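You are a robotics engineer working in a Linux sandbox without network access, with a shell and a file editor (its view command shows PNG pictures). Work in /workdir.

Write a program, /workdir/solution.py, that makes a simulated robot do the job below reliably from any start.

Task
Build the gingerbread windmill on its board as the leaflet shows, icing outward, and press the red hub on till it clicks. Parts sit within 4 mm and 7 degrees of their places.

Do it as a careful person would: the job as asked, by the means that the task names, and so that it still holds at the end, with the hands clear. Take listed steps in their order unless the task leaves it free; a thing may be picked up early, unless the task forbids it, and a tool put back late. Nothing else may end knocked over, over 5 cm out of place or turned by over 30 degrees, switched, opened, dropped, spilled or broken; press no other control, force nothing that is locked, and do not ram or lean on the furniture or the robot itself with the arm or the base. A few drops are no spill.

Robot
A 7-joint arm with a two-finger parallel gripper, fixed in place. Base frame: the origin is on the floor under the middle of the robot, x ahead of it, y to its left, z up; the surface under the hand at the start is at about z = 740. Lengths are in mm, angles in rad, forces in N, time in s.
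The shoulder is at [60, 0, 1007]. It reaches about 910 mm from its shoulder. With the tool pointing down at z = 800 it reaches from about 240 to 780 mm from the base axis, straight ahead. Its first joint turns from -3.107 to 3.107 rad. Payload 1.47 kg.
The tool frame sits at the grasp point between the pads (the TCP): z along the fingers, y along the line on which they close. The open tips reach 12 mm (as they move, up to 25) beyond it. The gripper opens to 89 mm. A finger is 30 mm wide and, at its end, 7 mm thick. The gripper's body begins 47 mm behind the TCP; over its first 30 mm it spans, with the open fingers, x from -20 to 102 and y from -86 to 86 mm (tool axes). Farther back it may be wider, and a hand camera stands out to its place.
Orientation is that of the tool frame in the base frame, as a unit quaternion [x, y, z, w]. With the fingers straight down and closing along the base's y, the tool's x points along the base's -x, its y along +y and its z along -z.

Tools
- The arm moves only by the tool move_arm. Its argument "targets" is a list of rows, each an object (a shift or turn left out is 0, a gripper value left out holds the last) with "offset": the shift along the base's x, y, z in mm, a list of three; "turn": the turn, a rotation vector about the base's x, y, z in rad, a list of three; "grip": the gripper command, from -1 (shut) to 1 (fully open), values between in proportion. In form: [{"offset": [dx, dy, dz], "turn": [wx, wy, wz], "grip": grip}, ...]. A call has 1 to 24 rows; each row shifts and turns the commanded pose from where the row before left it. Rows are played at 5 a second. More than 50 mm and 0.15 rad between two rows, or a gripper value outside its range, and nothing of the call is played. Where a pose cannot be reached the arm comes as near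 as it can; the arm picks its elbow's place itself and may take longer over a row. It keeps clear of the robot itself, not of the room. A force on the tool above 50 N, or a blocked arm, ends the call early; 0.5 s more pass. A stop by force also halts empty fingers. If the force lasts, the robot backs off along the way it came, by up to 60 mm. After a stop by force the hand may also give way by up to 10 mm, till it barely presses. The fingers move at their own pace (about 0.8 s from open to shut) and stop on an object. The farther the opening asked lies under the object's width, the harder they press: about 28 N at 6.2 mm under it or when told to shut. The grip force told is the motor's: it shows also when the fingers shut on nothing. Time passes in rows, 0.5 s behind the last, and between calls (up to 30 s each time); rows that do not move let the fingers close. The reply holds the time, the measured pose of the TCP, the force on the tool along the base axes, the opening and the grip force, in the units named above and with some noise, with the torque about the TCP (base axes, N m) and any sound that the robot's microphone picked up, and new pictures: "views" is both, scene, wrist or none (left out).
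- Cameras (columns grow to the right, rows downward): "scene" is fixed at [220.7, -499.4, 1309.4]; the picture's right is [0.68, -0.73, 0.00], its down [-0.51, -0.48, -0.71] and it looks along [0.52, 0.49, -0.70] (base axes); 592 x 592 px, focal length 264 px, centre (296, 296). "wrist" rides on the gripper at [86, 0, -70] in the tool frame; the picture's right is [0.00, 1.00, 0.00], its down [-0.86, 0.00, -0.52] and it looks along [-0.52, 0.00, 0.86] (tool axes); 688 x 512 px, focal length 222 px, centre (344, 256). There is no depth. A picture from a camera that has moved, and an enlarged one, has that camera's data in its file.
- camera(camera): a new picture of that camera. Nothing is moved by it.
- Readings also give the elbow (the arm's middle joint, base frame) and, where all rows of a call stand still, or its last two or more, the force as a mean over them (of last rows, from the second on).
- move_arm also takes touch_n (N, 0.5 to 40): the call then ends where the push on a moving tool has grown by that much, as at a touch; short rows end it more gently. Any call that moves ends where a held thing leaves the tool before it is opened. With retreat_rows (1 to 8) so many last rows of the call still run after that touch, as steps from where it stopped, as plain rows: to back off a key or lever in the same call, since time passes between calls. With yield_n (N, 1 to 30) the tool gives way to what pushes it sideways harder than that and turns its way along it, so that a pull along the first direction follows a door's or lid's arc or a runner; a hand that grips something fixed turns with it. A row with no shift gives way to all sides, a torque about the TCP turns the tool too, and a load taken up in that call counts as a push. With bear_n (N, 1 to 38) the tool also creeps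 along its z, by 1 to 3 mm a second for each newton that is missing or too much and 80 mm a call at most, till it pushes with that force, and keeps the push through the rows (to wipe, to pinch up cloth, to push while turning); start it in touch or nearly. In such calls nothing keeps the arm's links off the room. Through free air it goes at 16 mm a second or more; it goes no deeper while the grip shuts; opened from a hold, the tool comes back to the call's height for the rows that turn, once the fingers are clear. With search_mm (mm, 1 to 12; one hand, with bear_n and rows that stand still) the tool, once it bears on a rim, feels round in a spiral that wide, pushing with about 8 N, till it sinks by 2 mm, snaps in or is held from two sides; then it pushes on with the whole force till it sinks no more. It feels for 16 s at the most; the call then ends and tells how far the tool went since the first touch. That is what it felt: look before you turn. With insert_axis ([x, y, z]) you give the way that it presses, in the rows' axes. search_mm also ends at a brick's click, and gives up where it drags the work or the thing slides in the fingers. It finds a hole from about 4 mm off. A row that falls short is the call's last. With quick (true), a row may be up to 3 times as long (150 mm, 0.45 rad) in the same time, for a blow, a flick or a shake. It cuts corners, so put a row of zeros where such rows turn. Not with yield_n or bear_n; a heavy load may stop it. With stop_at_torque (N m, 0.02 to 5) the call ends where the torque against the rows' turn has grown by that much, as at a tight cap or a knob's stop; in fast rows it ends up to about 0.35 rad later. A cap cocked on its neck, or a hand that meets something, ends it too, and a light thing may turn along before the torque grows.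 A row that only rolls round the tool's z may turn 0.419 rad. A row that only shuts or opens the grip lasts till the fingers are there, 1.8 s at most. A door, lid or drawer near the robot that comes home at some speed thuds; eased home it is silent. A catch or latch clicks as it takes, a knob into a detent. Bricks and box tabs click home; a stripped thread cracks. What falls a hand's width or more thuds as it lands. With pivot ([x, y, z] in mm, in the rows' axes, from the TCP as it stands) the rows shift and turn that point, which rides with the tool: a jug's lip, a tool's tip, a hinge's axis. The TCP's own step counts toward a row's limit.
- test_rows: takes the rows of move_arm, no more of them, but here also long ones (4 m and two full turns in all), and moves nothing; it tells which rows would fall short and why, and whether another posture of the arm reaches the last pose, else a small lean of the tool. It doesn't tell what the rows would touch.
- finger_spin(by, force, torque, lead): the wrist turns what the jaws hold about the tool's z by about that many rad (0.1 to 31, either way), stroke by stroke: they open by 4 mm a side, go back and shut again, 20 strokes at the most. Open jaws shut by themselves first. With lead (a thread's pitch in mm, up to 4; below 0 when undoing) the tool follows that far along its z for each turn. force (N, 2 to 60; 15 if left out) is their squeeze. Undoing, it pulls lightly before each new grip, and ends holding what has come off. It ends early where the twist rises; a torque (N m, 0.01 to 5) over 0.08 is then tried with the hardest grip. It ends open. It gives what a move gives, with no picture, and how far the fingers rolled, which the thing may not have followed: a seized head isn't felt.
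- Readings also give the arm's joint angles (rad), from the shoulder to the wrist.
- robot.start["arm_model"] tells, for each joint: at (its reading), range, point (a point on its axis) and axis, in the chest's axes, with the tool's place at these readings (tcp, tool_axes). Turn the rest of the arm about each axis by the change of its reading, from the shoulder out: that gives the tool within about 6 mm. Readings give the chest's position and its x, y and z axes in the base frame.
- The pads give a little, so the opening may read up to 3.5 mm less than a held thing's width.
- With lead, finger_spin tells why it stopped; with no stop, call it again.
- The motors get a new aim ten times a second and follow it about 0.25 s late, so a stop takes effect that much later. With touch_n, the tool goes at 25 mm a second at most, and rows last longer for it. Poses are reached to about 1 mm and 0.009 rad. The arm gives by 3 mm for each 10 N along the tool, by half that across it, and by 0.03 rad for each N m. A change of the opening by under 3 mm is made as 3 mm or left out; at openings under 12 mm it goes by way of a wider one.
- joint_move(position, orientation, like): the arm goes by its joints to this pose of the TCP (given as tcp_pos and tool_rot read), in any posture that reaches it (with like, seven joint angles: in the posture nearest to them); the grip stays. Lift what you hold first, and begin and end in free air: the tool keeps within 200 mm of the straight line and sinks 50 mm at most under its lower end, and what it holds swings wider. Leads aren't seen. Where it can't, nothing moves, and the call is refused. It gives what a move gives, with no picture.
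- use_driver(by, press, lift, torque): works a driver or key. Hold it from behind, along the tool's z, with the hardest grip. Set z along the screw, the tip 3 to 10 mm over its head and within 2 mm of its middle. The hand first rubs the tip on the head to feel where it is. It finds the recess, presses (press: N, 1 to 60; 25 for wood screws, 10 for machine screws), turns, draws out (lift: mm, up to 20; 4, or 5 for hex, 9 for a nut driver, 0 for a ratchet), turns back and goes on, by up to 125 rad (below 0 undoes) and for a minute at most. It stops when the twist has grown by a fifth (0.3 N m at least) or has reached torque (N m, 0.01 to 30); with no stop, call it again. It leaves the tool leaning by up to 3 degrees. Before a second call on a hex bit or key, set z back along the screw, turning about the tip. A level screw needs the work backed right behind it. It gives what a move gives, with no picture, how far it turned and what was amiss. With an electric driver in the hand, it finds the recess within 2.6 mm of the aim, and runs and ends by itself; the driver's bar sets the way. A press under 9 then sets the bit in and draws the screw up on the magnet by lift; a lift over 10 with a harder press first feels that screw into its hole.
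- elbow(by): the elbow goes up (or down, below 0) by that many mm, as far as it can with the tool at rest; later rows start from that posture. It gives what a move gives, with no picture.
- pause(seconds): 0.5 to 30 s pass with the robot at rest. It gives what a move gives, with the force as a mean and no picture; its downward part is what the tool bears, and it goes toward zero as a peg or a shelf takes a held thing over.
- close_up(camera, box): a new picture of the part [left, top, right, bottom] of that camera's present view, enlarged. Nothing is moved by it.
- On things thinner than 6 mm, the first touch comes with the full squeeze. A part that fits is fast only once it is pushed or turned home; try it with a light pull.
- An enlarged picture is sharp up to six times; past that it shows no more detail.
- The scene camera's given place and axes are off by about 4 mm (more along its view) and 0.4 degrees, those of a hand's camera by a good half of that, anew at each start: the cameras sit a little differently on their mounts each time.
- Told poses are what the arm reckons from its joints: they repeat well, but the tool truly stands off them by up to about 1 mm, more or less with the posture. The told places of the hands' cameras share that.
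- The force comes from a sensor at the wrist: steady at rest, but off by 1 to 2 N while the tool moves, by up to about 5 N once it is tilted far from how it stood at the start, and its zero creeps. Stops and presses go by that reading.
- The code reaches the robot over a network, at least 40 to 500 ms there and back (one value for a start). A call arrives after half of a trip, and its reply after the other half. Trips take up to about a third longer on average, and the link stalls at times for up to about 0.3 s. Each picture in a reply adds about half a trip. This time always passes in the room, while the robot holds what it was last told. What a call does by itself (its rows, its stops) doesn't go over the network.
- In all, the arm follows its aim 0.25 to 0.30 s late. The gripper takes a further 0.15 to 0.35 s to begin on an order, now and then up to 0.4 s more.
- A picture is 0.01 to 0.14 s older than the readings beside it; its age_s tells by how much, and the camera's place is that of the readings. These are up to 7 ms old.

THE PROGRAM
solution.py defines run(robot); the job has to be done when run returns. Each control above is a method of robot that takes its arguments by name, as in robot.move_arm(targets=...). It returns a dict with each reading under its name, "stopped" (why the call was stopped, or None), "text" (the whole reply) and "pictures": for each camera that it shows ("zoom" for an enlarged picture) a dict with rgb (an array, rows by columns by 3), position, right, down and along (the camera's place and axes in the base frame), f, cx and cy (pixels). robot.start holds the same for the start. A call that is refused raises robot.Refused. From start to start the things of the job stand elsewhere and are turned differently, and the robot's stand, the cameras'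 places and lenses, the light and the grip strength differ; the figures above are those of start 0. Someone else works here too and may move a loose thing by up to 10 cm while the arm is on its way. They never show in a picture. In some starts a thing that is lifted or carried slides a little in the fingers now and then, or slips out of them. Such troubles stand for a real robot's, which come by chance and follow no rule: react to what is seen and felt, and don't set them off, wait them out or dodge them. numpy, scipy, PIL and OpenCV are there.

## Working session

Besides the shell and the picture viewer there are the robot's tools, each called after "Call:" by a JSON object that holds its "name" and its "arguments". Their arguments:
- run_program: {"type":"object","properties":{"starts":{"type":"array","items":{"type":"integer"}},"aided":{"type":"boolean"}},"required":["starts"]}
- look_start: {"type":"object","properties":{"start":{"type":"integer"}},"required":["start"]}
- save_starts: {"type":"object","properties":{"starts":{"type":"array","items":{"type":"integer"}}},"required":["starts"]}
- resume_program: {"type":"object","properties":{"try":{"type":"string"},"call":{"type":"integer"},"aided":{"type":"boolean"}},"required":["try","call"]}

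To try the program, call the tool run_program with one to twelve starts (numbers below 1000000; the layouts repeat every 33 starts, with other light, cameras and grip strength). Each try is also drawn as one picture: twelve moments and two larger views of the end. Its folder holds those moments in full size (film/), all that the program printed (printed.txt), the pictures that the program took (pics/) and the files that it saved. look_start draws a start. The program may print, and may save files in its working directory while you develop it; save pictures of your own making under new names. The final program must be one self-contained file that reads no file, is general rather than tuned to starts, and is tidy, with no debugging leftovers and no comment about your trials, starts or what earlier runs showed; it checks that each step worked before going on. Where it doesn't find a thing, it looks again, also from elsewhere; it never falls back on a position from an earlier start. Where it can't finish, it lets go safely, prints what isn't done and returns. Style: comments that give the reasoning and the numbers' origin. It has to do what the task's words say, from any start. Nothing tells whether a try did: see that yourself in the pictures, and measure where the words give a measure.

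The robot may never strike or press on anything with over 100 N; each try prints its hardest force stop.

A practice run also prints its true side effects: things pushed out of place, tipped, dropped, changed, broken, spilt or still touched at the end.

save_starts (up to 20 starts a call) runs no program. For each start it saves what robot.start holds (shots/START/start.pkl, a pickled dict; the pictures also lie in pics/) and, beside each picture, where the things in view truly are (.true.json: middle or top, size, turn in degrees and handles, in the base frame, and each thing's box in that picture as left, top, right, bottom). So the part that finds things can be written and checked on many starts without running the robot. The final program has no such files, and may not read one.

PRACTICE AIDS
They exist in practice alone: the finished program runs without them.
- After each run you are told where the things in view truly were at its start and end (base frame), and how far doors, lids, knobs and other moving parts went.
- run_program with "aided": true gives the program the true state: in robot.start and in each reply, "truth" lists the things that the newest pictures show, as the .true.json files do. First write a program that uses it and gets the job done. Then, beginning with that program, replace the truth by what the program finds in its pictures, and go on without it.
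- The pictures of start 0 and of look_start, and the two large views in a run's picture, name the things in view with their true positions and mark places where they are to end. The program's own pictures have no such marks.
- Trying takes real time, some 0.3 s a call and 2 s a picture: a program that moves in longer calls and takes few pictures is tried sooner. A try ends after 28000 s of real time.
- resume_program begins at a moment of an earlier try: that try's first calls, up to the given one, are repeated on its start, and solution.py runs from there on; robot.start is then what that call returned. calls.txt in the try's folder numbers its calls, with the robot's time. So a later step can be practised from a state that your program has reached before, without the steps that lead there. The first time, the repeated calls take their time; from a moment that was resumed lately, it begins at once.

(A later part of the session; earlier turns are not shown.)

```bash
cd /workdir && cat src/e_kit.py; cat src/c_tint.py; sed -n 60,92p src/b_solid.py
```

```text
# ------------------------------------------------------------------- the kit
# Sizes were measured on the kit's parts, to about 0.2 mm. A biscuit has its x along its
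# width and its z upward from its foot, and its iced face looks toward -y.

HALF = 3.5          # half a biscuit's thickness
SLOT = 4.25         # half a slot's width; its mouth is 2 mm wider a side over the last 4 mm
RIDGE = 118.4       # height of the gables' axle holes
COLLAR, STUB, PIN = 20.75, 29.6, 40.8       # where these end, from the collar's rear face


def mirrored(half):
    return list(half) + [(-x, z) for x, z in reversed(half) if x]


def square(half, z=0):
    return mirrored([(half, z - half), (half, z + half)])


def biscuit(*loops):
    return Solid().prism(loops, UPRIGHT, -HALF, HALF, "bread")


def coat(solid, loop, stuff, height=0.3, sides=(1, -1)):
    for side in sides:
        solid.prism([loop], UPRIGHT, *sorted((side * HALF, side * (HALF + height))), stuff, decor=True)


def pipe(solid, points, sides=(1,), stuff="white piping", width=1.5, overrun=0.7):
    """Piped icing along a line of points, 0.9 mm high."""
    points = np.array(points, float)
        along = unit(b - a)
        a, b, across = a - along * overrun, b + along * overrun, along[::-1] * (-1, 1) * width / 2
        coat(solid, [a - across, b - across, b + across, a + across], stuff, 0.9, sides)


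def window(solid, z):
    for k in (-11, 0, 11):
        pipe(solid, [(k, z - 11), (k, z + 11)])
        pipe(solid, [(-11, z + k), (11, z + k)])


def slot(x, mouth, root):
    """Outline of a slot, from its mouth at the greater x to its mouth at the lesser x."""
    throat = mouth + 4 * np.sign(root - mouth)
    side = [(SLOT + 2, mouth), (SLOT, throat), (SLOT, root)]
    return [(x + dx, z) for dx, z in mirrored(side)]


def make_wall():
    solid = biscuit(mirrored([(55, 0), (55, 100)] + slot(36, 100, 49)))
    window(solid, 35)
    window(solid, 72)
    for z, side in itertools.product(range(16, 90, 12), (1, -1)):
        pipe(solid, [(44 * side, z), (52 * side, z)])
    return solid


def make_gable():
    side = [(55, 0), (55, 86), (66.4, 99.5), (61.7, 104.2), (56.2, 98.2), (4.5, 150)]
    solid = biscuit(mirrored(slot(34, 0, 50.5)[::-1] + side), square(6, RIDGE))
    window(solid, 76)
    pipe(solid, [(14, 4)] + [level(a)[:2] * 14 + (0, 34) for a in np.linspace(0, np.pi, 9)] + [(-14, 4)])
    for x in (5, -5):
        pipe(solid, [(x, 4), (x, 43)])
    return solid


def make_roof():
    solid = biscuit(mirrored([(50, 0), (50, 74)]))
    for x, side in itertools.product(range(-60, 61, 20), (1, -1)):
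        pipe(solid, [(side * (x + z), 37 + z) for z in (max(-31, -44 - x), min(31, 44 - x))], overrun=0)
    return solid


def make_tree(forked):
    side = [(30, 0), (30, 10), (22, 30), (27, 30), (16, 52), (20, 52)]
    half = side + [(11, 72)] + slot(0, 72, 37.4)[:3] if forked else slot(0, 0, 38.5)[2::-1] + side + [(0, 92)]
    outline = np.array(mirrored(half), float)
    solid = biscuit(outline)
    inward = unit(np.roll(outline, -1, 0) - outline)[:, ::-1] * (-1, 1)
    before = np.roll(inward, 1, 0)
    coat(solid, outline + 1.4 * (inward + before) / (1 + np.sum(inward * before, 1))[:, None], "green")
    for (z, x, low), sign in itertools.product(((20, 25, 12), (28, 20, 20), (42, 21, 34), (63, 15, 55)), (1, -1)):
        pipe(solid, [(8 * sign, z), (x * sign, low)], (1, -1), width=1.3, overrun=0)
    return solid


def make_fence():
    solid = biscuit(mirrored([(33, 0), (33, 36), (27, 43), (21, 36), (21, 26), (15, 26), (15, 36), (9, 43),
                              (3, 36), (3, 26)]))
    for line in [[(x, 11), (x, 36)] for x in (-27, -9, 9, 27)] + [[(-30, 20.3), (30, 20.3)]]:
        pipe(solid, line, (1, -1), overrun=0)
    return solid


def make_sail():
    """The sail cross has its origin in its hole, and stands as an X."""
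    turns = [pose(turn=EZ * a)[:2, :2].T for a in np.pi / 4 + np.arange(4) * np.pi / 2]
    arm = np.array(mirrored([(7, 11.4), (7, 24), (14, 28), (14, 90)]))
    solid = biscuit(np.vstack([arm @ turn for turn in turns]), square(6))
    for turn in turns:
        coat(solid, np.array(mirrored([(12, 31), (12, 88)])) @ turn, "icing")
        for line in [[(0, 16), (0, 87)]] + [[(-11, r), (11, r)] for r in (40, 53, 66, 79)]:
            pipe(solid, np.array(line) @ turn, (1, -1), "red piping", width=1.3, overrun=0)
    return solid


def make_axle():
    """The axle has its origin on the collar's rear face; its tail runs along +y."""
    solid, root = Solid(), np.sqrt(2)
    for profile in ([(0, -86), (2.8, -86), (5, -82.3), (5, 0)], [(5, COLLAR), (5, STUB - 2), (3.9, STUB), (0, STUB)]):
        solid.lathe([(r * root, z) for r, z in profile], UPRIGHT @ pose(turn=EZ * np.pi / 4), "black", 4)
    solid.lathe([(0, 0), (12, 0), (12, COLLAR), (0, COLLAR)], UPRIGHT, "yellow")
    return solid.lathe([(3.9, STUB), (3.9, PIN - 1), (2.9, PIN), (0, PIN)], UPRIGHT, "black", 16)


def make_hub():
    """The hub has its origin in the mouth of its hole, which opens toward +y."""
    return Solid().lathe([(0, 10), (4.6, 10), (4.6, 0), (12, 0), (12, 14.8), (10.8, 16), (0, 16)], UPRIGHT, "red")


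def make_stick():
    solid = Solid()
    ends = [-50] + [18 * k + side for k in range(-2, 3) for side in (-4, 4)] + [50]
    for k, (a, b) in enumerate(zip(ends, ends[1:])):
        solid.lathe([(0, a), (8, a), (8, b), (0, b)], UPRIGHT, "red" if k % 2 else "icing", 20)
    return solid


def make_sack():
    profile = [(0, 0), (12.7, 0), (14.1, 3.2), (14.1, 20), (10.9, 27), (7.4, 30.3), (6.9, 33), (9.6, 38), (0, 38)]
    return Solid().lathe(profile, FLAT, "sack", 20).lathe([(0, 30.3), (7.6, 30.3), (7.6, 33.2), (0, 33.2)], FLAT, "red", 20)


def make_board():
    """The board has its origin in the middle of its top; the sacks' rings lie toward -y, its front."""
    solid = Solid().box((-150, 150), (-110, 110), (-13, -3.2), "black").box((-146, 146), (-106, 106), (-3.2, 0), "icing")

    def rails(x, y, angle, half_length, apart):
        for way in (angle, angle + np.pi):
            section = [(apart, 0), (apart + 4, 0), (apart + 4, 7), (apart + 1.75, 7), (apart, 4.4)]
            solid.prism([section], frame((x, y, 0), level(way + np.pi / 2), level(way)), -half_length, half_length, "rail")

    for side in (1, -1):
        for x, y, angle, pieces, half_length, stops in ((34, 30, np.pi / 2, [0], 24, 55.8),
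                                                       (108, 45, 0, [-17, 17], 9, 30.8), (103, -75, 0, [0], 28, 33.8)):
            rails(side * x, y, angle + np.pi / 2, 6, stops)
            for along in pieces:
                rails(side * x + along, y, angle, half_length, 4.15)
        solid.lathe([(15.4, 0), (18.6, 0), (18.6, 4.75), (15.4, 4.75), (15.4, 0)], pose((side * 30, -82, 0)), "rail")
    return solid


SOLIDS = {name: solid.done() for name, solid in dict(
    wall=make_wall(), gable=make_gable(), roof=make_roof(), fork=make_tree(True), point=make_tree(False),
    fence=make_fence(), sail=make_sail(), axle=make_axle(), hub=make_hub(), stick=make_stick(), sack=make_sack(),
    board=make_board()).items()}

AXES = dict(hub=1, stick=1, sack=2)     # the round parts, and which of their own axes they are round about

# How the kit is packed: what each of its two trays holds, and where from the middle of the tray's top.
PACKING = (
    dict(gable=(-87.5, 127), sail=(78, 127), wall=(-74.5, 42), roof=(75.5, 42), fork=(-99.5, -43), point=(0.5, -43),
         fence=(100.5, -43)),
    dict(gable=(79.5, 127), wall=(-75.5, 127), roof=(79.5, 42), fork=(-70.5, 42), point=(99.5, -43), fence=(89.5, -123),
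         hub=(17.5, -114.5), stick=(-42, -72), axle=(-112, -95.5)))
# Height and pitch of a part's origin in its rack; the axle's heavy collar tips it.
RESTING = dict(sail=(73.5, 0), hub=(16.3, 0), stick=(12.2, 0), axle=(15, 8.8 * DEG))
# Biscuits stand in grooves (half length, height), round parts lie in two cradles (their y, half gap, height).
GROOVES = dict(wall=(52, 17), gable=(52, 17), roof=(47, 17), sail=(70, 17), fork=(27, 12), point=(27, 12), fence=(30, 12))
CRADLES = dict(hub=((-12.9, -2.9), 12.5, 16), stick=((-35, 35), 8.4, 12), axle=((15, 60), 5.5, 17))


def make_tray(packing):
    solid = Solid().box((-145, 145), (-156, 156), (-8, 0), "wood")
    for kind, (x, y) in packing.items():
        if kind in GROOVES:
            half, height = GROOVES[kind]
            for rail in ((-9, -SLOT), (SLOT, 9)):
                solid.box((-half, half), rail, (0, height), "wood", pose((x, y, 0)))
        else:
            places, inner, height = CRADLES[kind]
            for along in places:
                outline = mirrored([(inner + 2.8, 0), (inner + 2.8, height), (inner, height), (inner, 4)])
                solid.prism([outline], pose((x, y + along, 0)) @ UPRIGHT, -3, 3, "wood")
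    return solid.done()


TRAYS = [make_tray(packing) for packing in PACKING]
# The leaflet has its origin under the middle of its lower edge, and leans back toward +y.
LEAFLET = Solid().box((-207, 207), (0, 2), (0, 293), "paper", pose(turn=-28.5 * DEG * EX)).done()

# Colours under white light, as ranges of log(R/G), log(G/B) and log(brightest channel).
TINTS = {
    "none":   ((-9, -9, 0), (9, 9, 9)),
    "bread":  ((0.38, 0.38, 3.2), (0.85, 1.10, 5.6)),
    "icing":  ((-0.08, -0.10, 4.4), (0.12, 0.18, 5.7)),
    "rail":   ((-0.45, -0.35, 3.3), (-0.10, -0.06, 5.6)),
    "green":  ((-0.95, 0.25, 3.2), (-0.25, 0.95, 5.5)),
    "red":    ((0.75, -0.45, 3.5), (2.00, 0.25, 5.6)),
    "yellow": ((0.02, 0.90, 4.0), (0.40, 2.60, 5.7)),
    "black":  ((-0.15, -0.18, 0.0), (0.25, 0.25, 4.4)),
    "sack":   ((0.05, 0.19, 4.3), (0.16, 0.36, 5.7)),
    "wood":   ((0.19, 0.25, 3.9), (0.34, 0.45, 5.6)),
    "paper":  ((-0.04, -0.02, 4.2), (0.12, 0.22, 5.7)),
    "hand":   ((-9, -9, 0), (9, 9, 9)),
    "white piping": ((-0.10, -0.10, 4.2), (0.28, 0.35, 5.7)),
    "red piping":   ((0.20, -0.45, 3.5), (2.00, 0.25, 5.6)),
}
STUFFS = list(TINTS)
TINT_LOW, TINT_HIGH = np.array(list(TINTS.values()), np.float32).transpose(1, 0, 2)
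                    self.edges.append((a[i], b[i], n[i], n[i - 1], stuff, False, False))
                if profile[k][0] > 0:
                    before = normals[k - 1][i]
                    self.edges.append((a[i], a[i + 1], n[i], before, stuff, n[i] @ before < 0.5, False))
        return self

    def done(self):
        a, b, n, m, stuff, sharp, decor = zip(*self.edges)
        self.a, self.b, self.n, self.m = (np.array(v) for v in (a, b, n, m))
        self.stuff = np.array([STUFFS.index(s) for s in stuff])
        self.sharp, self.decor = np.array(sharp), np.array(decor)
        self.normals = np.array([normal for _, normal, _ in self.faces])
        self.anchors = np.array([loops[0][0] for loops, _, _ in self.faces])
        self.low, self.high = self.a.min(0), self.a.max(0)
        self.middle = (self.low + self.high) / 2
        self.corners = np.array(list(itertools.product(*zip(self.low, self.high))))
        return self

    def cloud(self):
        """Points all over the surface: 2 mm apart on edges, 6 mm (or a 30th of the size) on faces."""
        count = np.ceil(np.linalg.norm(self.b - self.a, axis=1) / 2).astype(int)
        points = [np.linspace(a, b, n + 1) for a, b, n in zip(self.a[self.sharp], self.b[self.sharp], count[self.sharp])]
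        for loops, normal, _ in self.faces:
            T = frame(loops[0][0], np.cross(normal, (0.1, 0.2, 1)), normal)
            flat = [apply(inv(T), loop)[:, :2].astype(np.float32) for loop in loops]
            step = max(6, np.ptp(flat[0], axis=0).max() / 30)
            grid = itertools.product(*(np.arange(a, b, step) for a, b in zip(flat[0].min(0), flat[0].max(0))))
            inside = [(x, y, 0) for x, y in grid if sum(cv2.pointPolygonTest(f, (x, y), False) > 0 for f in flat) == 1]
            points += [loops[0], apply(T, np.reshape(inside, (-1, 3)))]
        points = np.vstack(points)
        return points[np.unique(np.round(points / 1.5), axis=0, return_index=True)[1]]
```

```bash
cd /workdir && sed -n 95,187p src/h_find.py; grep -n "def \|^class " src/f_arm.py src/a_math.py; cat rf.py | head -40; cat t17.py t19.py
```

```text
def tray_marks(packing):
    """Wood with the biscuits standing on it, and no wood round it."""
    biscuits = np.vstack([apply(rack_pose(packing, kind), SOLIDS[kind].cloud[::12])
                          for kind in ("wall", "gable", "roof")])
    biscuits = biscuits[biscuits[:, 2] < 80]
    other_way = biscuits * (-1, -1, 1)
    return [("wood", patch((-135, 135), (-146, 146), step=15), 1), ("wood", rim(160, 171), -1),
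            ("bread", biscuits, 1), ("bread", other_way, -0.5)]


def leaflet_marks():
    """The lower part of a printed sheet, with bare table before it and beside it."""
    sheet = patch((-195, 195), (10, 100), step=15)
    sheet[:, 2] = sheet[:, 1] * 257 / 140
    beside = np.vstack([patch((s * 235, s * 235), (0, 50)) for s in (1, -1)])
    beside[:, 2] = beside[:, 1] * 257 / 140
    return [("print", sheet, 1), ("print", patch((-195, 195), (-45, -25), step=15), -0.7), ("print", beside, -0.3)]


# The colours that give a part away. Icing is left out: the table and the board look the same.
COLOURS = dict(fork=("green", "bread"), point=("green", "bread"), sail=("bread", "red"), axle=("yellow", "black"),
               hub=("red",), stick=("red",), sack=("sack",))


class Hull:
    """Where in space the views agree on a part's colours, as far as the known things do not account for them."""

    def __init__(self, views, known, kind, centre, reach, height, cell):
        self.solid, self.cell, self.low = SOLIDS[kind], cell, np.r_[centre[:2] - reach, TABLE - 2 * cell]
        axes = [np.arange(low, low + size, cell) for low, size in zip(self.low, (2 * reach, 2 * reach, height + 2 * cell))]
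        self.grid = np.stack(np.meshgrid(*axes, indexing="ij"), -1)
        colours, total, count = COLOURS.get(kind, ("bread",)), 0, 0
        for view in views:
            near, _, stuffs = view.render(known(view))
            pixels, depth = view.project(self.grid.reshape(len(self.grid), -1, 3))
            scale = view.f / np.median(np.abs(depth))
            # Stripes of icing, up to 10 mm wide, count as the part; a known thing of its colour tells nothing.
            alike = np.float32(np.max([feature(view, name) for name in colours], 0))
            alike = cv2.morphologyEx(alike, cv2.MORPH_CLOSE, np.ones((int(np.clip(5 * scale, 1, 8)) * 2 + 1,) * 2, np.uint8))
            taken = cv2.dilate(np.uint8(np.isin(stuffs, [STUFFS.index(name) for name in colours])), np.ones((5, 5), np.uint8))
            evidence = cv2.GaussianBlur((2 - taken) * alike - 1, (0, 0), max(0.5, 0.3 * cell * scale))
            seen = view.inside(pixels, depth) & ((depth - 6) * view.sample(near, pixels) < 1)
            total, count = total + seen * view.sample(evidence, pixels), count + seen
        self.score = ((total - 0.3) / (count + 1)).reshape(self.grid.shape[:3])
        self.score[:, :, :2] = -1.5      # under the table's top

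    def rate(self, turns, middles, points, weights):
        cells = np.rint((points @ turns.transpose(0, 2, 1) + (middles - self.low)[:, None]) / self.cell).astype(int)
        return self.score.ravel()[np.ravel_multi_index(cells.T, self.score.shape, "clip")].T @ weights

    def search(self, count, apart, chains=60):
        """The best poses, unlike each other: the part's surface has the colour, and a rim round it has not."""
        random, body = np.random.default_rng(0), self.solid.cloud - self.solid.middle
        tree = cKDTree(body)
        body = body[np.unique(np.round(body / (np.ptp(body, axis=0).max() / 9)), axis=0, return_index=True)[1]]
        rim = body + 7 * unit(body + 1e-6)
        rim = rim[tree.query(rim)[0] > 4]
        marks = np.r_[body * 0.92, rim], np.r_[np.full(len(body), 1 / len(body)), np.full(len(rim), -0.4 / len(rim))]
        # Random poses through the likeliest cells; the best of them climb on, each by itself.
        seeds = self.grid.reshape(-1, 3)[np.argsort(-self.score.ravel())[:int(3e5 / self.cell ** 3)]]
        turns = Rotation.from_quat(random.normal(size=(8000, 4))).as_matrix()
        middles = random.choice(seeds, 8000) - np.einsum("kij,kj->ki", turns, random.choice(body, 8000))
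        best = np.argsort(-self.rate(turns, middles, *marks))[:chains]
        for step in np.geomspace(1, 0.08, 25):
            jolt = random.normal(size=(chains, 40, 6)) * random.random((chains, 40, 1)) * step * spread(12, 30)
            jolt[:, 0] = 0
            turns = Rotation.from_rotvec(jolt.reshape(-1, 6)[:, 3:]).as_matrix() @ np.repeat(turns[best], 40, 0)
            middles = np.repeat(middles[best], 40, 0) + jolt.reshape(-1, 6)[:, :3]
            score = self.rate(turns, middles, *marks)
            best = score.reshape(chains, 40).argmax(1) + 40 * np.arange(chains)
        found = []
        for k in sorted(best, key=lambda k: -score[k]):
            place = frame(middles[k], turns[k][:, 0], turns[k][:, 2]) @ pose(-self.solid.middle)
            unlike = (tree.query(apply(inv(T) @ place, body + self.solid.middle) - self.solid.middle)[0].max() > apart
                      for T in found)
            if score[k] > 0.05 and all(unlike):
                found.append(place)
        return found[:count]


def look_alikes(kind, place):
    """Poses that fill much the same space. Icing is too thin to tell in a hull, and small round parts too plump."""
    solid = SOLIDS[kind]
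    middle = apply(place, solid.middle)
    if kind in ("sack", "hub"):
        axes = [EZ, -EZ] + [level(angle * DEG) for angle in range(0, 360, 30)]
        upright = pose(turn=EX * np.pi / 2) if kind == "hub" else np.eye(4)
        return [frame(middle, np.cross(axis, (1, 2, 3)), axis) @ upright @ pose(-solid.middle) for axis in axes]
    angles = dict(wall=(0, 90, 180, 270), roof=(0,), fence=(0, 180), axle=(0, 30, 60)).get(kind, (0,))
    flips = (0, 180) if kind in ("wall", "gable", "roof") else (0,)
    return [place @ pose(solid.middle, EY * angle * DEG) @ pose(turn=EZ * flip * DEG) @ pose(-solid.middle)
            for angle in angles for flip in flips]
src/f_arm.py:4:def reach_of_tips(opening):
src/f_arm.py:10:def hand_boxes(opening):
src/f_arm.py:12:    def box(x, y, z):
src/f_arm.py:16:    def link(a, b, half_width):
src/f_arm.py:35:def hand_solid(opening, whole):
src/f_arm.py:43:def box_distance(places, halves, points):
src/f_arm.py:51:def clearance(solid, place, points):
src/f_arm.py:56:class Arm:
src/f_arm.py:63:    def __init__(self, start):
src/f_arm.py:73:    def forward(self, q):
src/f_arm.py:86:    def chain(self, q):
src/f_arm.py:91:    def solid(self, q):
src/f_arm.py:98:    def follow(self, goals, q, rounds=30):
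src/f_arm.py:119:    def drawn_in(q):
src/f_arm.py:123:    def strain(self, q):
src/f_arm.py:130:    def postures(self, goals):
src/a_math.py:18:def unit(v):
src/a_math.py:23:def pose(at=(0, 0, 0), turn=(0, 0, 0)):
src/a_math.py:31:def frame(at, x, z):
src/a_math.py:40:def inv(T):
src/a_math.py:47:def apply(T, points):
src/a_math.py:51:def shifted(T, by):
src/a_math.py:56:def turn_of(T):
src/a_math.py:60:def twist(T):
src/a_math.py:65:def gap(A, B):
src/a_math.py:71:def between(A, B, share):
src/a_math.py:77:def heading(v):
src/a_math.py:81:def level(angle):
# replay of saved fits
from lib import *
from dev2 import overlay
SO=dict(SOLIDS,tray0=TRAYS[0],tray1=TRAYS[1],leaflet=LEAFLET)
class R:
    def __init__(s,f):
        D=pickle.load(open(f,'rb')); B=s.B=[Body(n,SO.get(k),p) for n,k,p,_ in D['bodies']]
        for b,(_,_,_,par) in zip(B,D['bodies']): b.parent=None if par is None else HAND if isinstance(par,str) else B[par]
        s.things=[B[i] for i in D['things']]; s.seen=[B[i] for i in D['seen']]; s.free={B[i]:v for i,v in D['free'].items()}; s.was={b:b.place for b in B}; s.views=[]
        for im,f,c,m,tool,rob in D['views']:
            v=View.__new__(View); v.rgb=cv2.imdecode(im,1).astype(np.float32)/.7; v.f,v.centre,v.mount,v.tool=f,c,B[m],tool; v.size=np.array(v.rgb.shape[1::-1]); v.robot=[]
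            for faces,par in rob:
                so=Solid(); so.faces=faces; P=np.vstack([x[0][0] for x in faces]); so.edges=[(p,p,EX,EX,'hand',False,False) for p in P]; v.robot.append(Body('r',so.done(),np.eye(4),HAND if par else None))
            s.views.append(v)
        s.by={b.name:b for b in B}
    def reset(s):
        for b,p in s.was.items(): b.place=p
    def fit(s,vi=None,seen=None,free=None,reset=True,**o):
        if reset: s.reset()
        free=free or s.free; s.f=Fit(s.views if vi is None else [s.views[i] for i in vi],seen or s.seen,free,lambda v:s.things+v.robot,**o)
        return '; '.join('%s%s'%(b.name,twist(inv(s.was[b])@b.place)*[1,1,1,57.3,57.3,57.3]) for b in free)+' sup '+' '.join('%s %.2f/c%.2f'%(b.name,s.f.support[b],s.f.cover[b]) for b in s.f.seen)
from rf import *
from PIL import Image
import sys
rows=[]
for n in sys.argv[2:]:
    r=R('runs/%s/fit%s.pkl'%(sys.argv[1],n))
    print(n,r.fit()); g=r.seen[0]; ims=[]
    for k,v in enumerate(r.views[:2]):
        px=v.project(apply(g.at(v.tool),g.solid.corners))[0]; c=px.mean(0); h=int(max(np.ptp(px,axis=0).max()*1.1,40)); sc=max(1,round(250/h))
        for raw in (0,1):
            im=overlay(r.f,k,sc) if not raw else cv2.resize(np.clip(v.rgb,0,255).astype(np.uint8),None,fx=sc,fy=sc,interpolation=cv2.INTER_CUBIC)
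            x,y=(c*sc).astype(int); ims.append(np.pad(im,((300,300),(300,300),(0,0)))[y+75:y+525,x+75:x+525])
    rows.append(np.hstack(ims))
Image.fromarray(np.vstack(rows)).save('m2.png')
from fake import *
for i in map(int,sys.argv[1:]):
    job=world(i); rig=job.rig; out=[]
    for part in job.survey.parts:
        if part.name not in GROOVES or np.linalg.norm(part.at()[:2,3]-rig.arm.shoulder[:2])<640: continue
        ok=None
        for lean in (0,2,4,6,9,12):
            for all_round in (False,True):
                G=grasps_of(part.name,all_round)
                end=End(rig,[Berth(0,part.at()@pose(turn=EX*s*lean*DEG),30*(part.at()@pose(turn=EX*s*lean*DEG))[:3,2]) for s in ((1,-1) if lean else (1,))],[part])
                w=plan(G,end,end)
                if w.grasp: ok=(lean,all_round,w.cost); break
            if ok: break
        if not ok or ok[0] or ok[1]: out.append('%s r%.0f %s'%(part.name,np.linalg.norm(part.at()[:2,3]-rig.arm.shoulder[:2]),ok and '%d %s %.1f'%ok))
    print(i,out,flush=True)
```

```bash
cd /workdir && sed -n 1,100p src/f_arm.py; cat s5.py s6.py | head -80
```

```text
# ------------------------------------------------------------- hand and arm

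def reach_of_tips(opening):
    """How far the tips stand beyond the TCP: the fingers swing outward and back as they open."""
    return float(np.interp(opening, (20, 45, 70, 89), (25, 23.5, 18, 12)))


@functools.lru_cache(maxsize=None)
def hand_boxes(opening):
    """The hand as boxes (pose in the tool frame, half sizes): four for the tips, six links, then the body."""
    def box(x, y, z):
        low, high = np.sort([x, y, z], 1).T
        return pose((low + high) / 2), (high - low) / 2

    def link(a, b, half_width):
        a, b = np.r_[0, a], np.r_[0, b]
        return frame((a + b) / 2, EX, b - a), np.array([half_width, 7, np.linalg.norm(b - a) / 2 + 5])

    inner, tip = opening / 2, reach_of_tips(opening)
    boxes = [box((-15, 15), (side * inner, side * (inner + 7)), (tip - 38, tip)) for side in (1, -1)]
    boxes += [box((-8, 8), (side * inner, side * (inner + 13.5)), (tip - 40, tip - 8)) for side in (1, -1)]
    for side in (1, -1):
        knuckle = (side * (inner + 11), tip - 45)
        boxes += [link(knuckle, (side * (inner + 40), tip - 68), 8), link(knuckle, (side * 14, -58), 14),
                  link((side * (inner + 40), tip - 68), (side * 40, -78), 8)]
    boxes += [box((-21, 27), (-51, 51), (-85, -47)), box((-25, 30), (-50, 50), (-120, -85)),
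              box((-39, 39), (-26, 26), (-215, -100)), box((-28, 28), (-42, 42), (-215, -100)),
              box((-58, -20), (-16, 16), (-120, -78)), box((30, 80), (-10, 10), (-130, -90)),
              box((68, 108), (-24, 24), (-105, -61))]
    return np.array([T for T, _ in boxes]), np.array([half for _, half in boxes])


@functools.lru_cache(maxsize=None)
def hand_solid(opening, whole):
    """The hand as it hides things; its own camera sees no more than the fingers and the body's front."""
    solid = Solid()
    for T, half in list(zip(*hand_boxes(opening)))[:None if whole else 11]:
        solid.box(*np.c_[-half, half], "hand", T)
    return solid.done()


def box_distance(places, halves, points):
    """The least distance from any of the points to any of the boxes; below 0 inside."""
    if len(points) == 0:
        return np.inf
    beyond = np.abs((points - places[:, None, :3, 3]) @ places[:, :3, :3]) - halves[:, None]
    return float(np.min(np.linalg.norm(np.maximum(beyond, 0), axis=-1) + np.minimum(beyond.max(-1), 0)))


def clearance(solid, place, points):
    """The same for the box round a solid."""
    return box_distance((place @ pose(solid.middle))[None], (solid.high - solid.low)[None] / 2, points)


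class Arm:
    """The arm's kinematics, for many postures at once."""

    MARGIN = 0.12       # rad that are kept from the joints' limits
    STRETCH = 0.50      # the least bend of the elbow joint; the arm is fully stretched at about 0.39
    LEAN_BACK = -0.60   # the upper arm leans back no farther: no camera shows what stands behind the robot

    def __init__(self, start):
        model, chest = start["arm_model"], frame(start["chest position"], *np.array(start["chest axes"])[[0, 2]])
        self.at = np.array(model["at"])
        self.low, self.high = (np.array(model["range"]) + (self.MARGIN, -self.MARGIN)).T
        self.low[[1, 3]] = self.LEAN_BACK, self.STRETCH
        self.points, self.axes = apply(chest, model["point"]), unit(model["axis"]) @ chest[:3, :3].T
        self.tool = chest @ frame(model["tcp"], *np.array(model["tool_axes"])[[0, 2]])
        self.cross = np.cross(np.eye(3), self.axes[:, None])
        self.shoulder = self.points[0]

    def forward(self, q):
        """The tool's pose, and a point and the direction of each joint's axis."""
        angle = (q - self.at)[..., None, None]
        turns = np.eye(3) + np.sin(angle) * self.cross + (1 - np.cos(angle)) * (self.cross @ self.cross)
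        T = np.tile(np.eye(4), (len(q), 1, 1))
        points, axes = np.empty((2, len(q), 7, 3))
        for k, point in enumerate(self.points):
            R = T[:, :3, :3]
            points[:, k], axes[:, k] = R @ point + T[:, :3, 3], R @ self.axes[k]
            T[:, :3, :3] = R @ turns[:, k]
            T[:, :3, 3] = points[:, k] - T[:, :3, :3] @ point
        return T @ self.tool, points, axes

    def chain(self, q):
        """The line through the links: shoulder, elbow, wrist, and across to the tool's axis."""
        T, joints, _ = self.forward(q)
        return np.concatenate([joints[:, [1, 3, 5]], T[:, None, :3, 3] - 245 * T[:, None, :3, 2]], 1)

    def solid(self, q):
        solid, line = Solid(), self.chain(q[None])[0]
        for a, b in zip(line, line[1:]):
            length = np.linalg.norm(b - a)
            solid.lathe([(0, -35), (55, -35), (55, length + 35), (0, length + 35)], frame(a, (1, 2, 3), b - a), "hand", 8)
        return solid.done()

    def follow(self, goals, q, rounds=30):
        """Postures near q that reach the goals, and which of them do (damped least squares)."""
        q, busy = np.clip(q, self.low, self.high), np.arange(len(q))
def script(job, whole):
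    global grasps_of
    job.survey.begin()
    g0 = grasps_of
    if DEV['start']['pictures']['scene']['rgb'].sum() % 2 or True:
        G = [g for g in g0('sack') if g.cost > 0]
        steep = [g for g in G if tl(g.pose) > 35]
        def gg(kind):
            DEV['k'] = len(job.built)
            return steep if DEV['k'] == 0 and job.survey.parts[-1].at()[2, 2] > 0.9 and job.survey.parts[-2].at()[2, 2] > 0.9 else G
        grasps_of = gg
    job.gather_sacks(2)
    for k in range(5):
        seats = [s for s in STEPS[-1] if s.name not in job.built]
        if seats: job.carry(seats)
    job.withdraw()
def script(job, whole):
    rig = job.rig; rb = rig.robot; DEV['save'] = False
    S = [t for t in rb.start['truth'] if 'sack' in t['name']]
    S = min(S, key=lambda t: np.linalg.norm(t['centre'][:2])); c = np.array(S['centre'], float); foot = c - 19 * EZ
    key = min((255, 370, 107), key=lambda x: abs(x - c[0])); w = {255: 26.8, 370: 26.3, 107: 25.8}[key]
    goal = frame(foot + EZ * (6 + 24.5), -level(heading(c)), -EZ)
    rig.jaws(45); rig.visit([shifted(goal, 60 * EZ)], 10)
    def series(n):
        out = []
        for _ in range(n):
            rig.read(rb.pause(seconds=0.5)); out.append(rig.grip)
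        return np.mean(out)
    rig.glide((shifted(goal, 27 * EZ), 6), (goal, 3)); out = []
    for k in range(70):
        rig.jaws(50); rig.jaws(w); a = rig.grip; m = series(2); out.append('%.1f/%.1f%s' % (a, m, '!' if a > 4 else ''))
        if m < 0.2 and series(4) < 0.2: break
    _print('sack', w, len(out), ' '.join(out))
    rig.jaws(45); rig.glide((shifted(goal, 200 * EZ), 20))
    def shot(name):
        series(2); Image.fromarray(rb.close_up(camera='wrist', box=[172, 170, 516, 426])['pictures']['zoom']['rgb']).save(name + '.png')
    if key != 107:
        F = min([t for t in rb.start['truth'] if 'fence' in t['name']], key=lambda t: np.linalg.norm(t['centre'][:2]) - t['centre'][1])
        c = np.array(F['centre'], float); x = level(F['yaw'] * DEG + np.pi / 2); x = -x * np.sign(x @ c)
        g = frame(np.r_[c[:2], 748 + 16 + 19], x, -EZ)
        rig.jaws(80); rig.visit([shifted(g, 130 * EZ)], 10); rig.glide((shifted(g, 30 * EZ), 10), (g, 3)); shot('e0')
        rig.jaws(0 if key == 255 else 64.5); series(4); _print('edge', rig.opening, rig.grip); shot('e1'); rig.jaws(80); shot('e2'); series(20); shot('e3')
        rig.glide((shifted(g, 130 * EZ), 10)); g = frame(np.r_[c[:2], 748 + 16 + 25], level(F['yaw'] * DEG), -EZ)
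        rig.jaws(30); rig.visit([shifted(g, 130 * EZ)], 10); rig.glide((shifted(g, 30 * EZ), 10), (g, 3)); shot('f0')
        for k in (1, 2, 3):
            rig.jaws(0); series(4); _print('face', rig.opening, rig.grip); rig.jaws(30); shot('f%d' % k)
        rig.glide((shifted(g, 130 * EZ), 10))
    SUMMARY.append(' ' * 100)
```

```bash
cd /workdir && cp -r src src_v6 && grep -l "slipped out\|left the tool" runs/*/printed.txt | while read f; do echo "## $f"; grep -n -B4 -A3 "left the tool\|slipped out" $f | grep -v "^.*  fit\|^--" | cut -c1-170 | head -14; done | head -120
```

```text
## runs/023_start1/printed.txt
199-== sack at call 555 t 922
200- take sack g 0.40 at [ 1.66  0.   33.79] depth 31 cost 0.63 tilt 20 q [1.47 0.47 0.17 2.15 0.37 0.23 2.31]
202-   #564 move_arm F [ 1.2 -1.5  5.1] open 38.1 None
203:   #565 move_arm F [ 1.  -1.1  2.3] open 25.2 stopped in row 1: the held thing left the tool; the commanded pose is now the measured one
204- put right sack cost 0.56 tilt 20 q [0.61 0.56 0.06 1.8  0.25 1.04 0.66]
214-    views = [rig.picture(area), rig.picture(area, rig.scene)]
215-  File "solution.py", line 1018, in picture
216-    self.read(self.robot.pause(seconds=0.5))
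217-  File "solution.py", line 857, in read
218:    raise Dropped(f"the {self.let_go().name} slipped out of the fingers")
219:<run_path>.Dropped: the sack slipped out of the fingers
220-
221-BUILT right wall [-0.9 -0.2 -0.2] 1; left wall [-0.5 0.5 0.5] 1; back gable [-0.6 0.4 0.1] 0; front gable [-0.5 0.9 0.1] 1; axle [ 0. -0.2 -0.1] 1; sail [-0.1 -1.3 -1
222-END call 579 t 971.4
## runs/023_start4/printed.txt
212- PRESENT
213-   #603 move_arm keys {'heard': 'thud'}
214:   #603 move_arm F [ 0.2 -0.1 -0.1] open 24.0 heard: thud | stopped in row 8: the held thing left the tool; the commanded pose is now the measured one
215-   #604 pause keys {'heard': 'thud'}
216-   #604 pause F [0.4 0.3 0.1] open 24.0 heard: thud
217-
222-    if not self.glide(*[(tool, 25) for tool, _ in perches]):
223-  File "solution.py", line 918, in glide
224-    self.read(self.robot.move_arm(targets=rows[first:first + 24], **options))
225-  File "solution.py", line 857, in read
226:    raise Dropped(f"the {self.let_go().name} slipped out of the fingers")
227:<run_path>.Dropped: the sack slipped out of the fingers
228-
229-BUILT right wall [0.3 0.6 0.1] 0; left wall [-0.  0.8 -0.1] 0; back gable [0.3 0.7 0.3] 1; front gable [-0.  1.3 0. ] 1; axle [ 0.4 -0.4 0.1] 1; sail [-0. -1. -1.8] 1
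## runs/023_start7/printed.txt
53-== front gable at call 153 t 309
54- take gable g 0.95 at [ 31.85   0.   130.85] depth 19 cost 0.17 tilt 45 q [ 0.34  1.08  0.24  0.88  0.63  1.03 -1.54]
56- put front gable cost 0.07 tilt 45 q [-0.41  0.22  0.11  2.13  0.78  1.2  -2.31]
57:   #165 move_arm F [-1.   1.6  0.8] open 0.0 stopped in row 5: the held thing left the tool; the commanded pose is now the measured one
58-th.out) @ grasp.pose, stance.q)
59-  File "solution.py", line 969, in travel
60-    self.follow(starts[1:i + 1])
62-    if not self.glide(*[(tool, 25) for tool, _ in perches]):
63-  File "solution.py", line 918, in glide
64-    self.read(self.robot.move_arm(targets=rows[first:first + 24], **options))
65-  File "solution.py", line 857, in read
66:    raise Dropped(f"the {self.let_go().name} slipped out of the fingers")
67:<run_path>.Dropped: the gable slipped out of the fingers
68-
## runs/024_start4/printed.txt
28-== left sack at call 609 t 949
29- take sack g 0.66 at [ 7.72  0.   35.83] depth 27 cost 0.00 tilt 20 q [ 1.48  0.33 -0.01  2.18 -0.05  0.96 -0.09]
31:   #618 move_arm F [-0.1 -0.5 -0.1] open 33.6 stopped in row 1: the held thing left the tool; the commanded pose is now the measured one
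32-Trying again: the jaws have missed the sack
33- LOCATE sack near [108. 388. 759.] #620
## runs/028_start5/printed.txt
197-== left point at call 516 t 832
198- take point g 0.94 at [ 0.  0. 96.] depth 21 cost 0.00 tilt 0 q [0.59 0.37 0.   1.93 0.   0.84 2.31]
200:   #526 move_arm F [-0.5 -0.5 -0.2] open 0.0 stopped in row 8: the held thing left the tool; the commanded pose is now the measured one
201:Trying again: the point slipped out of the fingers
202- LOCATE point near [507. 299. 826.] #528
271-== left sack at call 679 t 1090
272- take sack g 0.46 at [ 2.    0.   34.72] depth 30 cost 0.00 tilt 17 q [0.77 0.87 0.01 1.26 0.03 1.3  0.28]
274:   #690 move_arm F [-0.6 -0.5  0.2] open 27.2 stopped in row 1: the held thing left the tool; the commanded pose is now the measured one
275:Trying again: the sack slipped out of the fingers
276- LOCATE sack near [475. 422. 770.] #692
## runs/034_start11/printed.txt
25- take wall g 0.00 at [ 0.  0. 93.] depth 32 cost 0.00 tilt 0 q [ 0.71  0.3  -0.    2.04  0.    0.79  2.27]
27- put right wall cost 0.00 tilt 0 q [-0.03  0.12  0.    2.27  0.    0.75 -1.83]
28-   #65 joint_move keys {'heard': 'thud'}
29:   #65 joint_move F [ 0.3 -1.5  0.9] open 0.0 heard: thud | stopped: the held thing left the tool; the commanded pose is now the measured one
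30:Trying again: the wall slipped out of the fingers
31- LOCATE wall near [472. 291. 969.] #67
76-Giving up: a wall was not found
77-Not done: left wall not in its place, right wall not in its place, front gable not in its place, back gable not in its place, axle not in its place, sail not in its pl
78-BUILT 
79-END call 142 t 279.8
80:Trying again: the wall slipped out of the fingers
81-Giving up: a wall was not found
82-Not done: left wall not in its place, right wall not in its place, front gable not in its place, bac
83-END call 142 t 279.8
## runs/036_start35/printed.txt
485-== left sack at call 723 t 1418
486- take sack w28 g 0.46 at [ 2.    0.   34.72] depth 30 cost 0.00 tilt 20 q [ 0.95  0.29 -0.01  2.26 -0.06  0.94 -0.11]
488-   wedge short 1.1 open 27.5 grip 2.6
489:   #733 move_arm F [ 0.  -0.6 -0.6] open 25.9 stopped in row 5: the held thing left the tool; the commanded pose is now the measured one
490:Trying again: the sack slipped out of the fingers
491- LOCATE sack near [291. 297. 776.] #735
552-END call 791 t 1586.8
553-Trying again: the point may have slid in the fingers
554-Trying again: the fingers met something on their way to the sack
555-Trying again: the sack is not seen where it was set down
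556:Trying again: the sack slipped out of the fingers
557-The windmill is built, and the hub has clicked.
558-END call 791 t 1586.8
559-                                                                                                                                                                      
## runs/039_start0/printed.txt
1-start w 211.5 px size [([28.0, 28.0, 38.0], [255.0, 220.0, 759.0])]
2-wedge 26.6 before 26.6/0.1 | at 27.4/0.5 short 1.4 27.4/0.3 27.4/1.0 27.4/0.8 27.4/0.9 w 201.3 px | up 27.4/0.9 27.4/0.3 27.4/1.0 w 185.0 px | after w 209.7 px size [([
3-wedge 26.1 before 25.9/0.0 | at 26.3/1.5 short 1.5 26.3/1.4 26.3/0.5 26.3/0.9 26.3/0.5 w 199.1 px | up 26.3/1.0 26.3/0.8 26.3/0.7 w 182.7 px | after w 210.2 px size [([
4-wedge 25.6 before 25.5/0.1 | at 25.9/1.0 short 1.6 25.9/1.4 25.9/1.4 25.9/1.3 25.9/1.6 w 191.1 px | up 25.9/0.8 25.9/1.2 25.9/0.9 w 194.2 px | after w 211.9 px size [([
5:   #73 move_arm F [-0.7  0.  -0.2] open 35.5 stopped in row 2: the held thing left the tool; the commanded pose is now the measured one
6-   #84 move_arm F [-0.3  0.4  4.2] open 25.9 None
7-wedge 25.6 before 25.9/0.2 | at 35.5/0.1 short 6.0 25.5/1.6 25.5/1.3 25.5/1.2 25.5/1.5 w 169.5 px | up 25.5/1.4 25.5/1.4 25.5/1.1 w 173.7 px | after w 209.1 px size [([
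8-wedge 26.1 before 25.5/0.0 | at 26.3/1.1 short 2.2 26.3/1.0 26.3/1.3 26.3/0.7 26.3/1.9 w 194.7 px | up 26.3/1.2 26.3/0.8 26.3/1.0 w 177.8 px | after w 209.2 px size [([
## runs/040_start0/printed.txt
1:   #9 move_arm F [-0.1  0.1 -0.1] open 27.4 stopped in row 1: the held thing left the tool; the commanded pose is now the measured one
2-sack 26.8 2 0.8/1.0 0.1/0.1
3-   #24 move_arm F [0.1 0.  3.7] open 59.6 None
4-   #25 pause F [0.2 0.1 3.8] open 59.6 None
## runs/040_start7/printed.txt
1:   #25 move_arm F [ 0.3  0.4 -0.1] open 26.4 stopped in row 1: the held thing left the tool; the commanded pose is now the measured one
2-sack 26.3 70 1.2/1.0 1.5/2.0 2.4/2.0 2.0/1.8 2.4/2.0 0.0/0.8 1.0/0.9 0.6/0.9 0.8/0.8 0.6/1.1 0.7/0.9 1.1/0.9 0.9/0.5 0.6/0.8 0.2/0.4 1.0/0.9 1.0/0.8 0.8/1.1 0.5/1.0 1.1
3-edge 65.6 3.5
4-face 6.4 28.0
```

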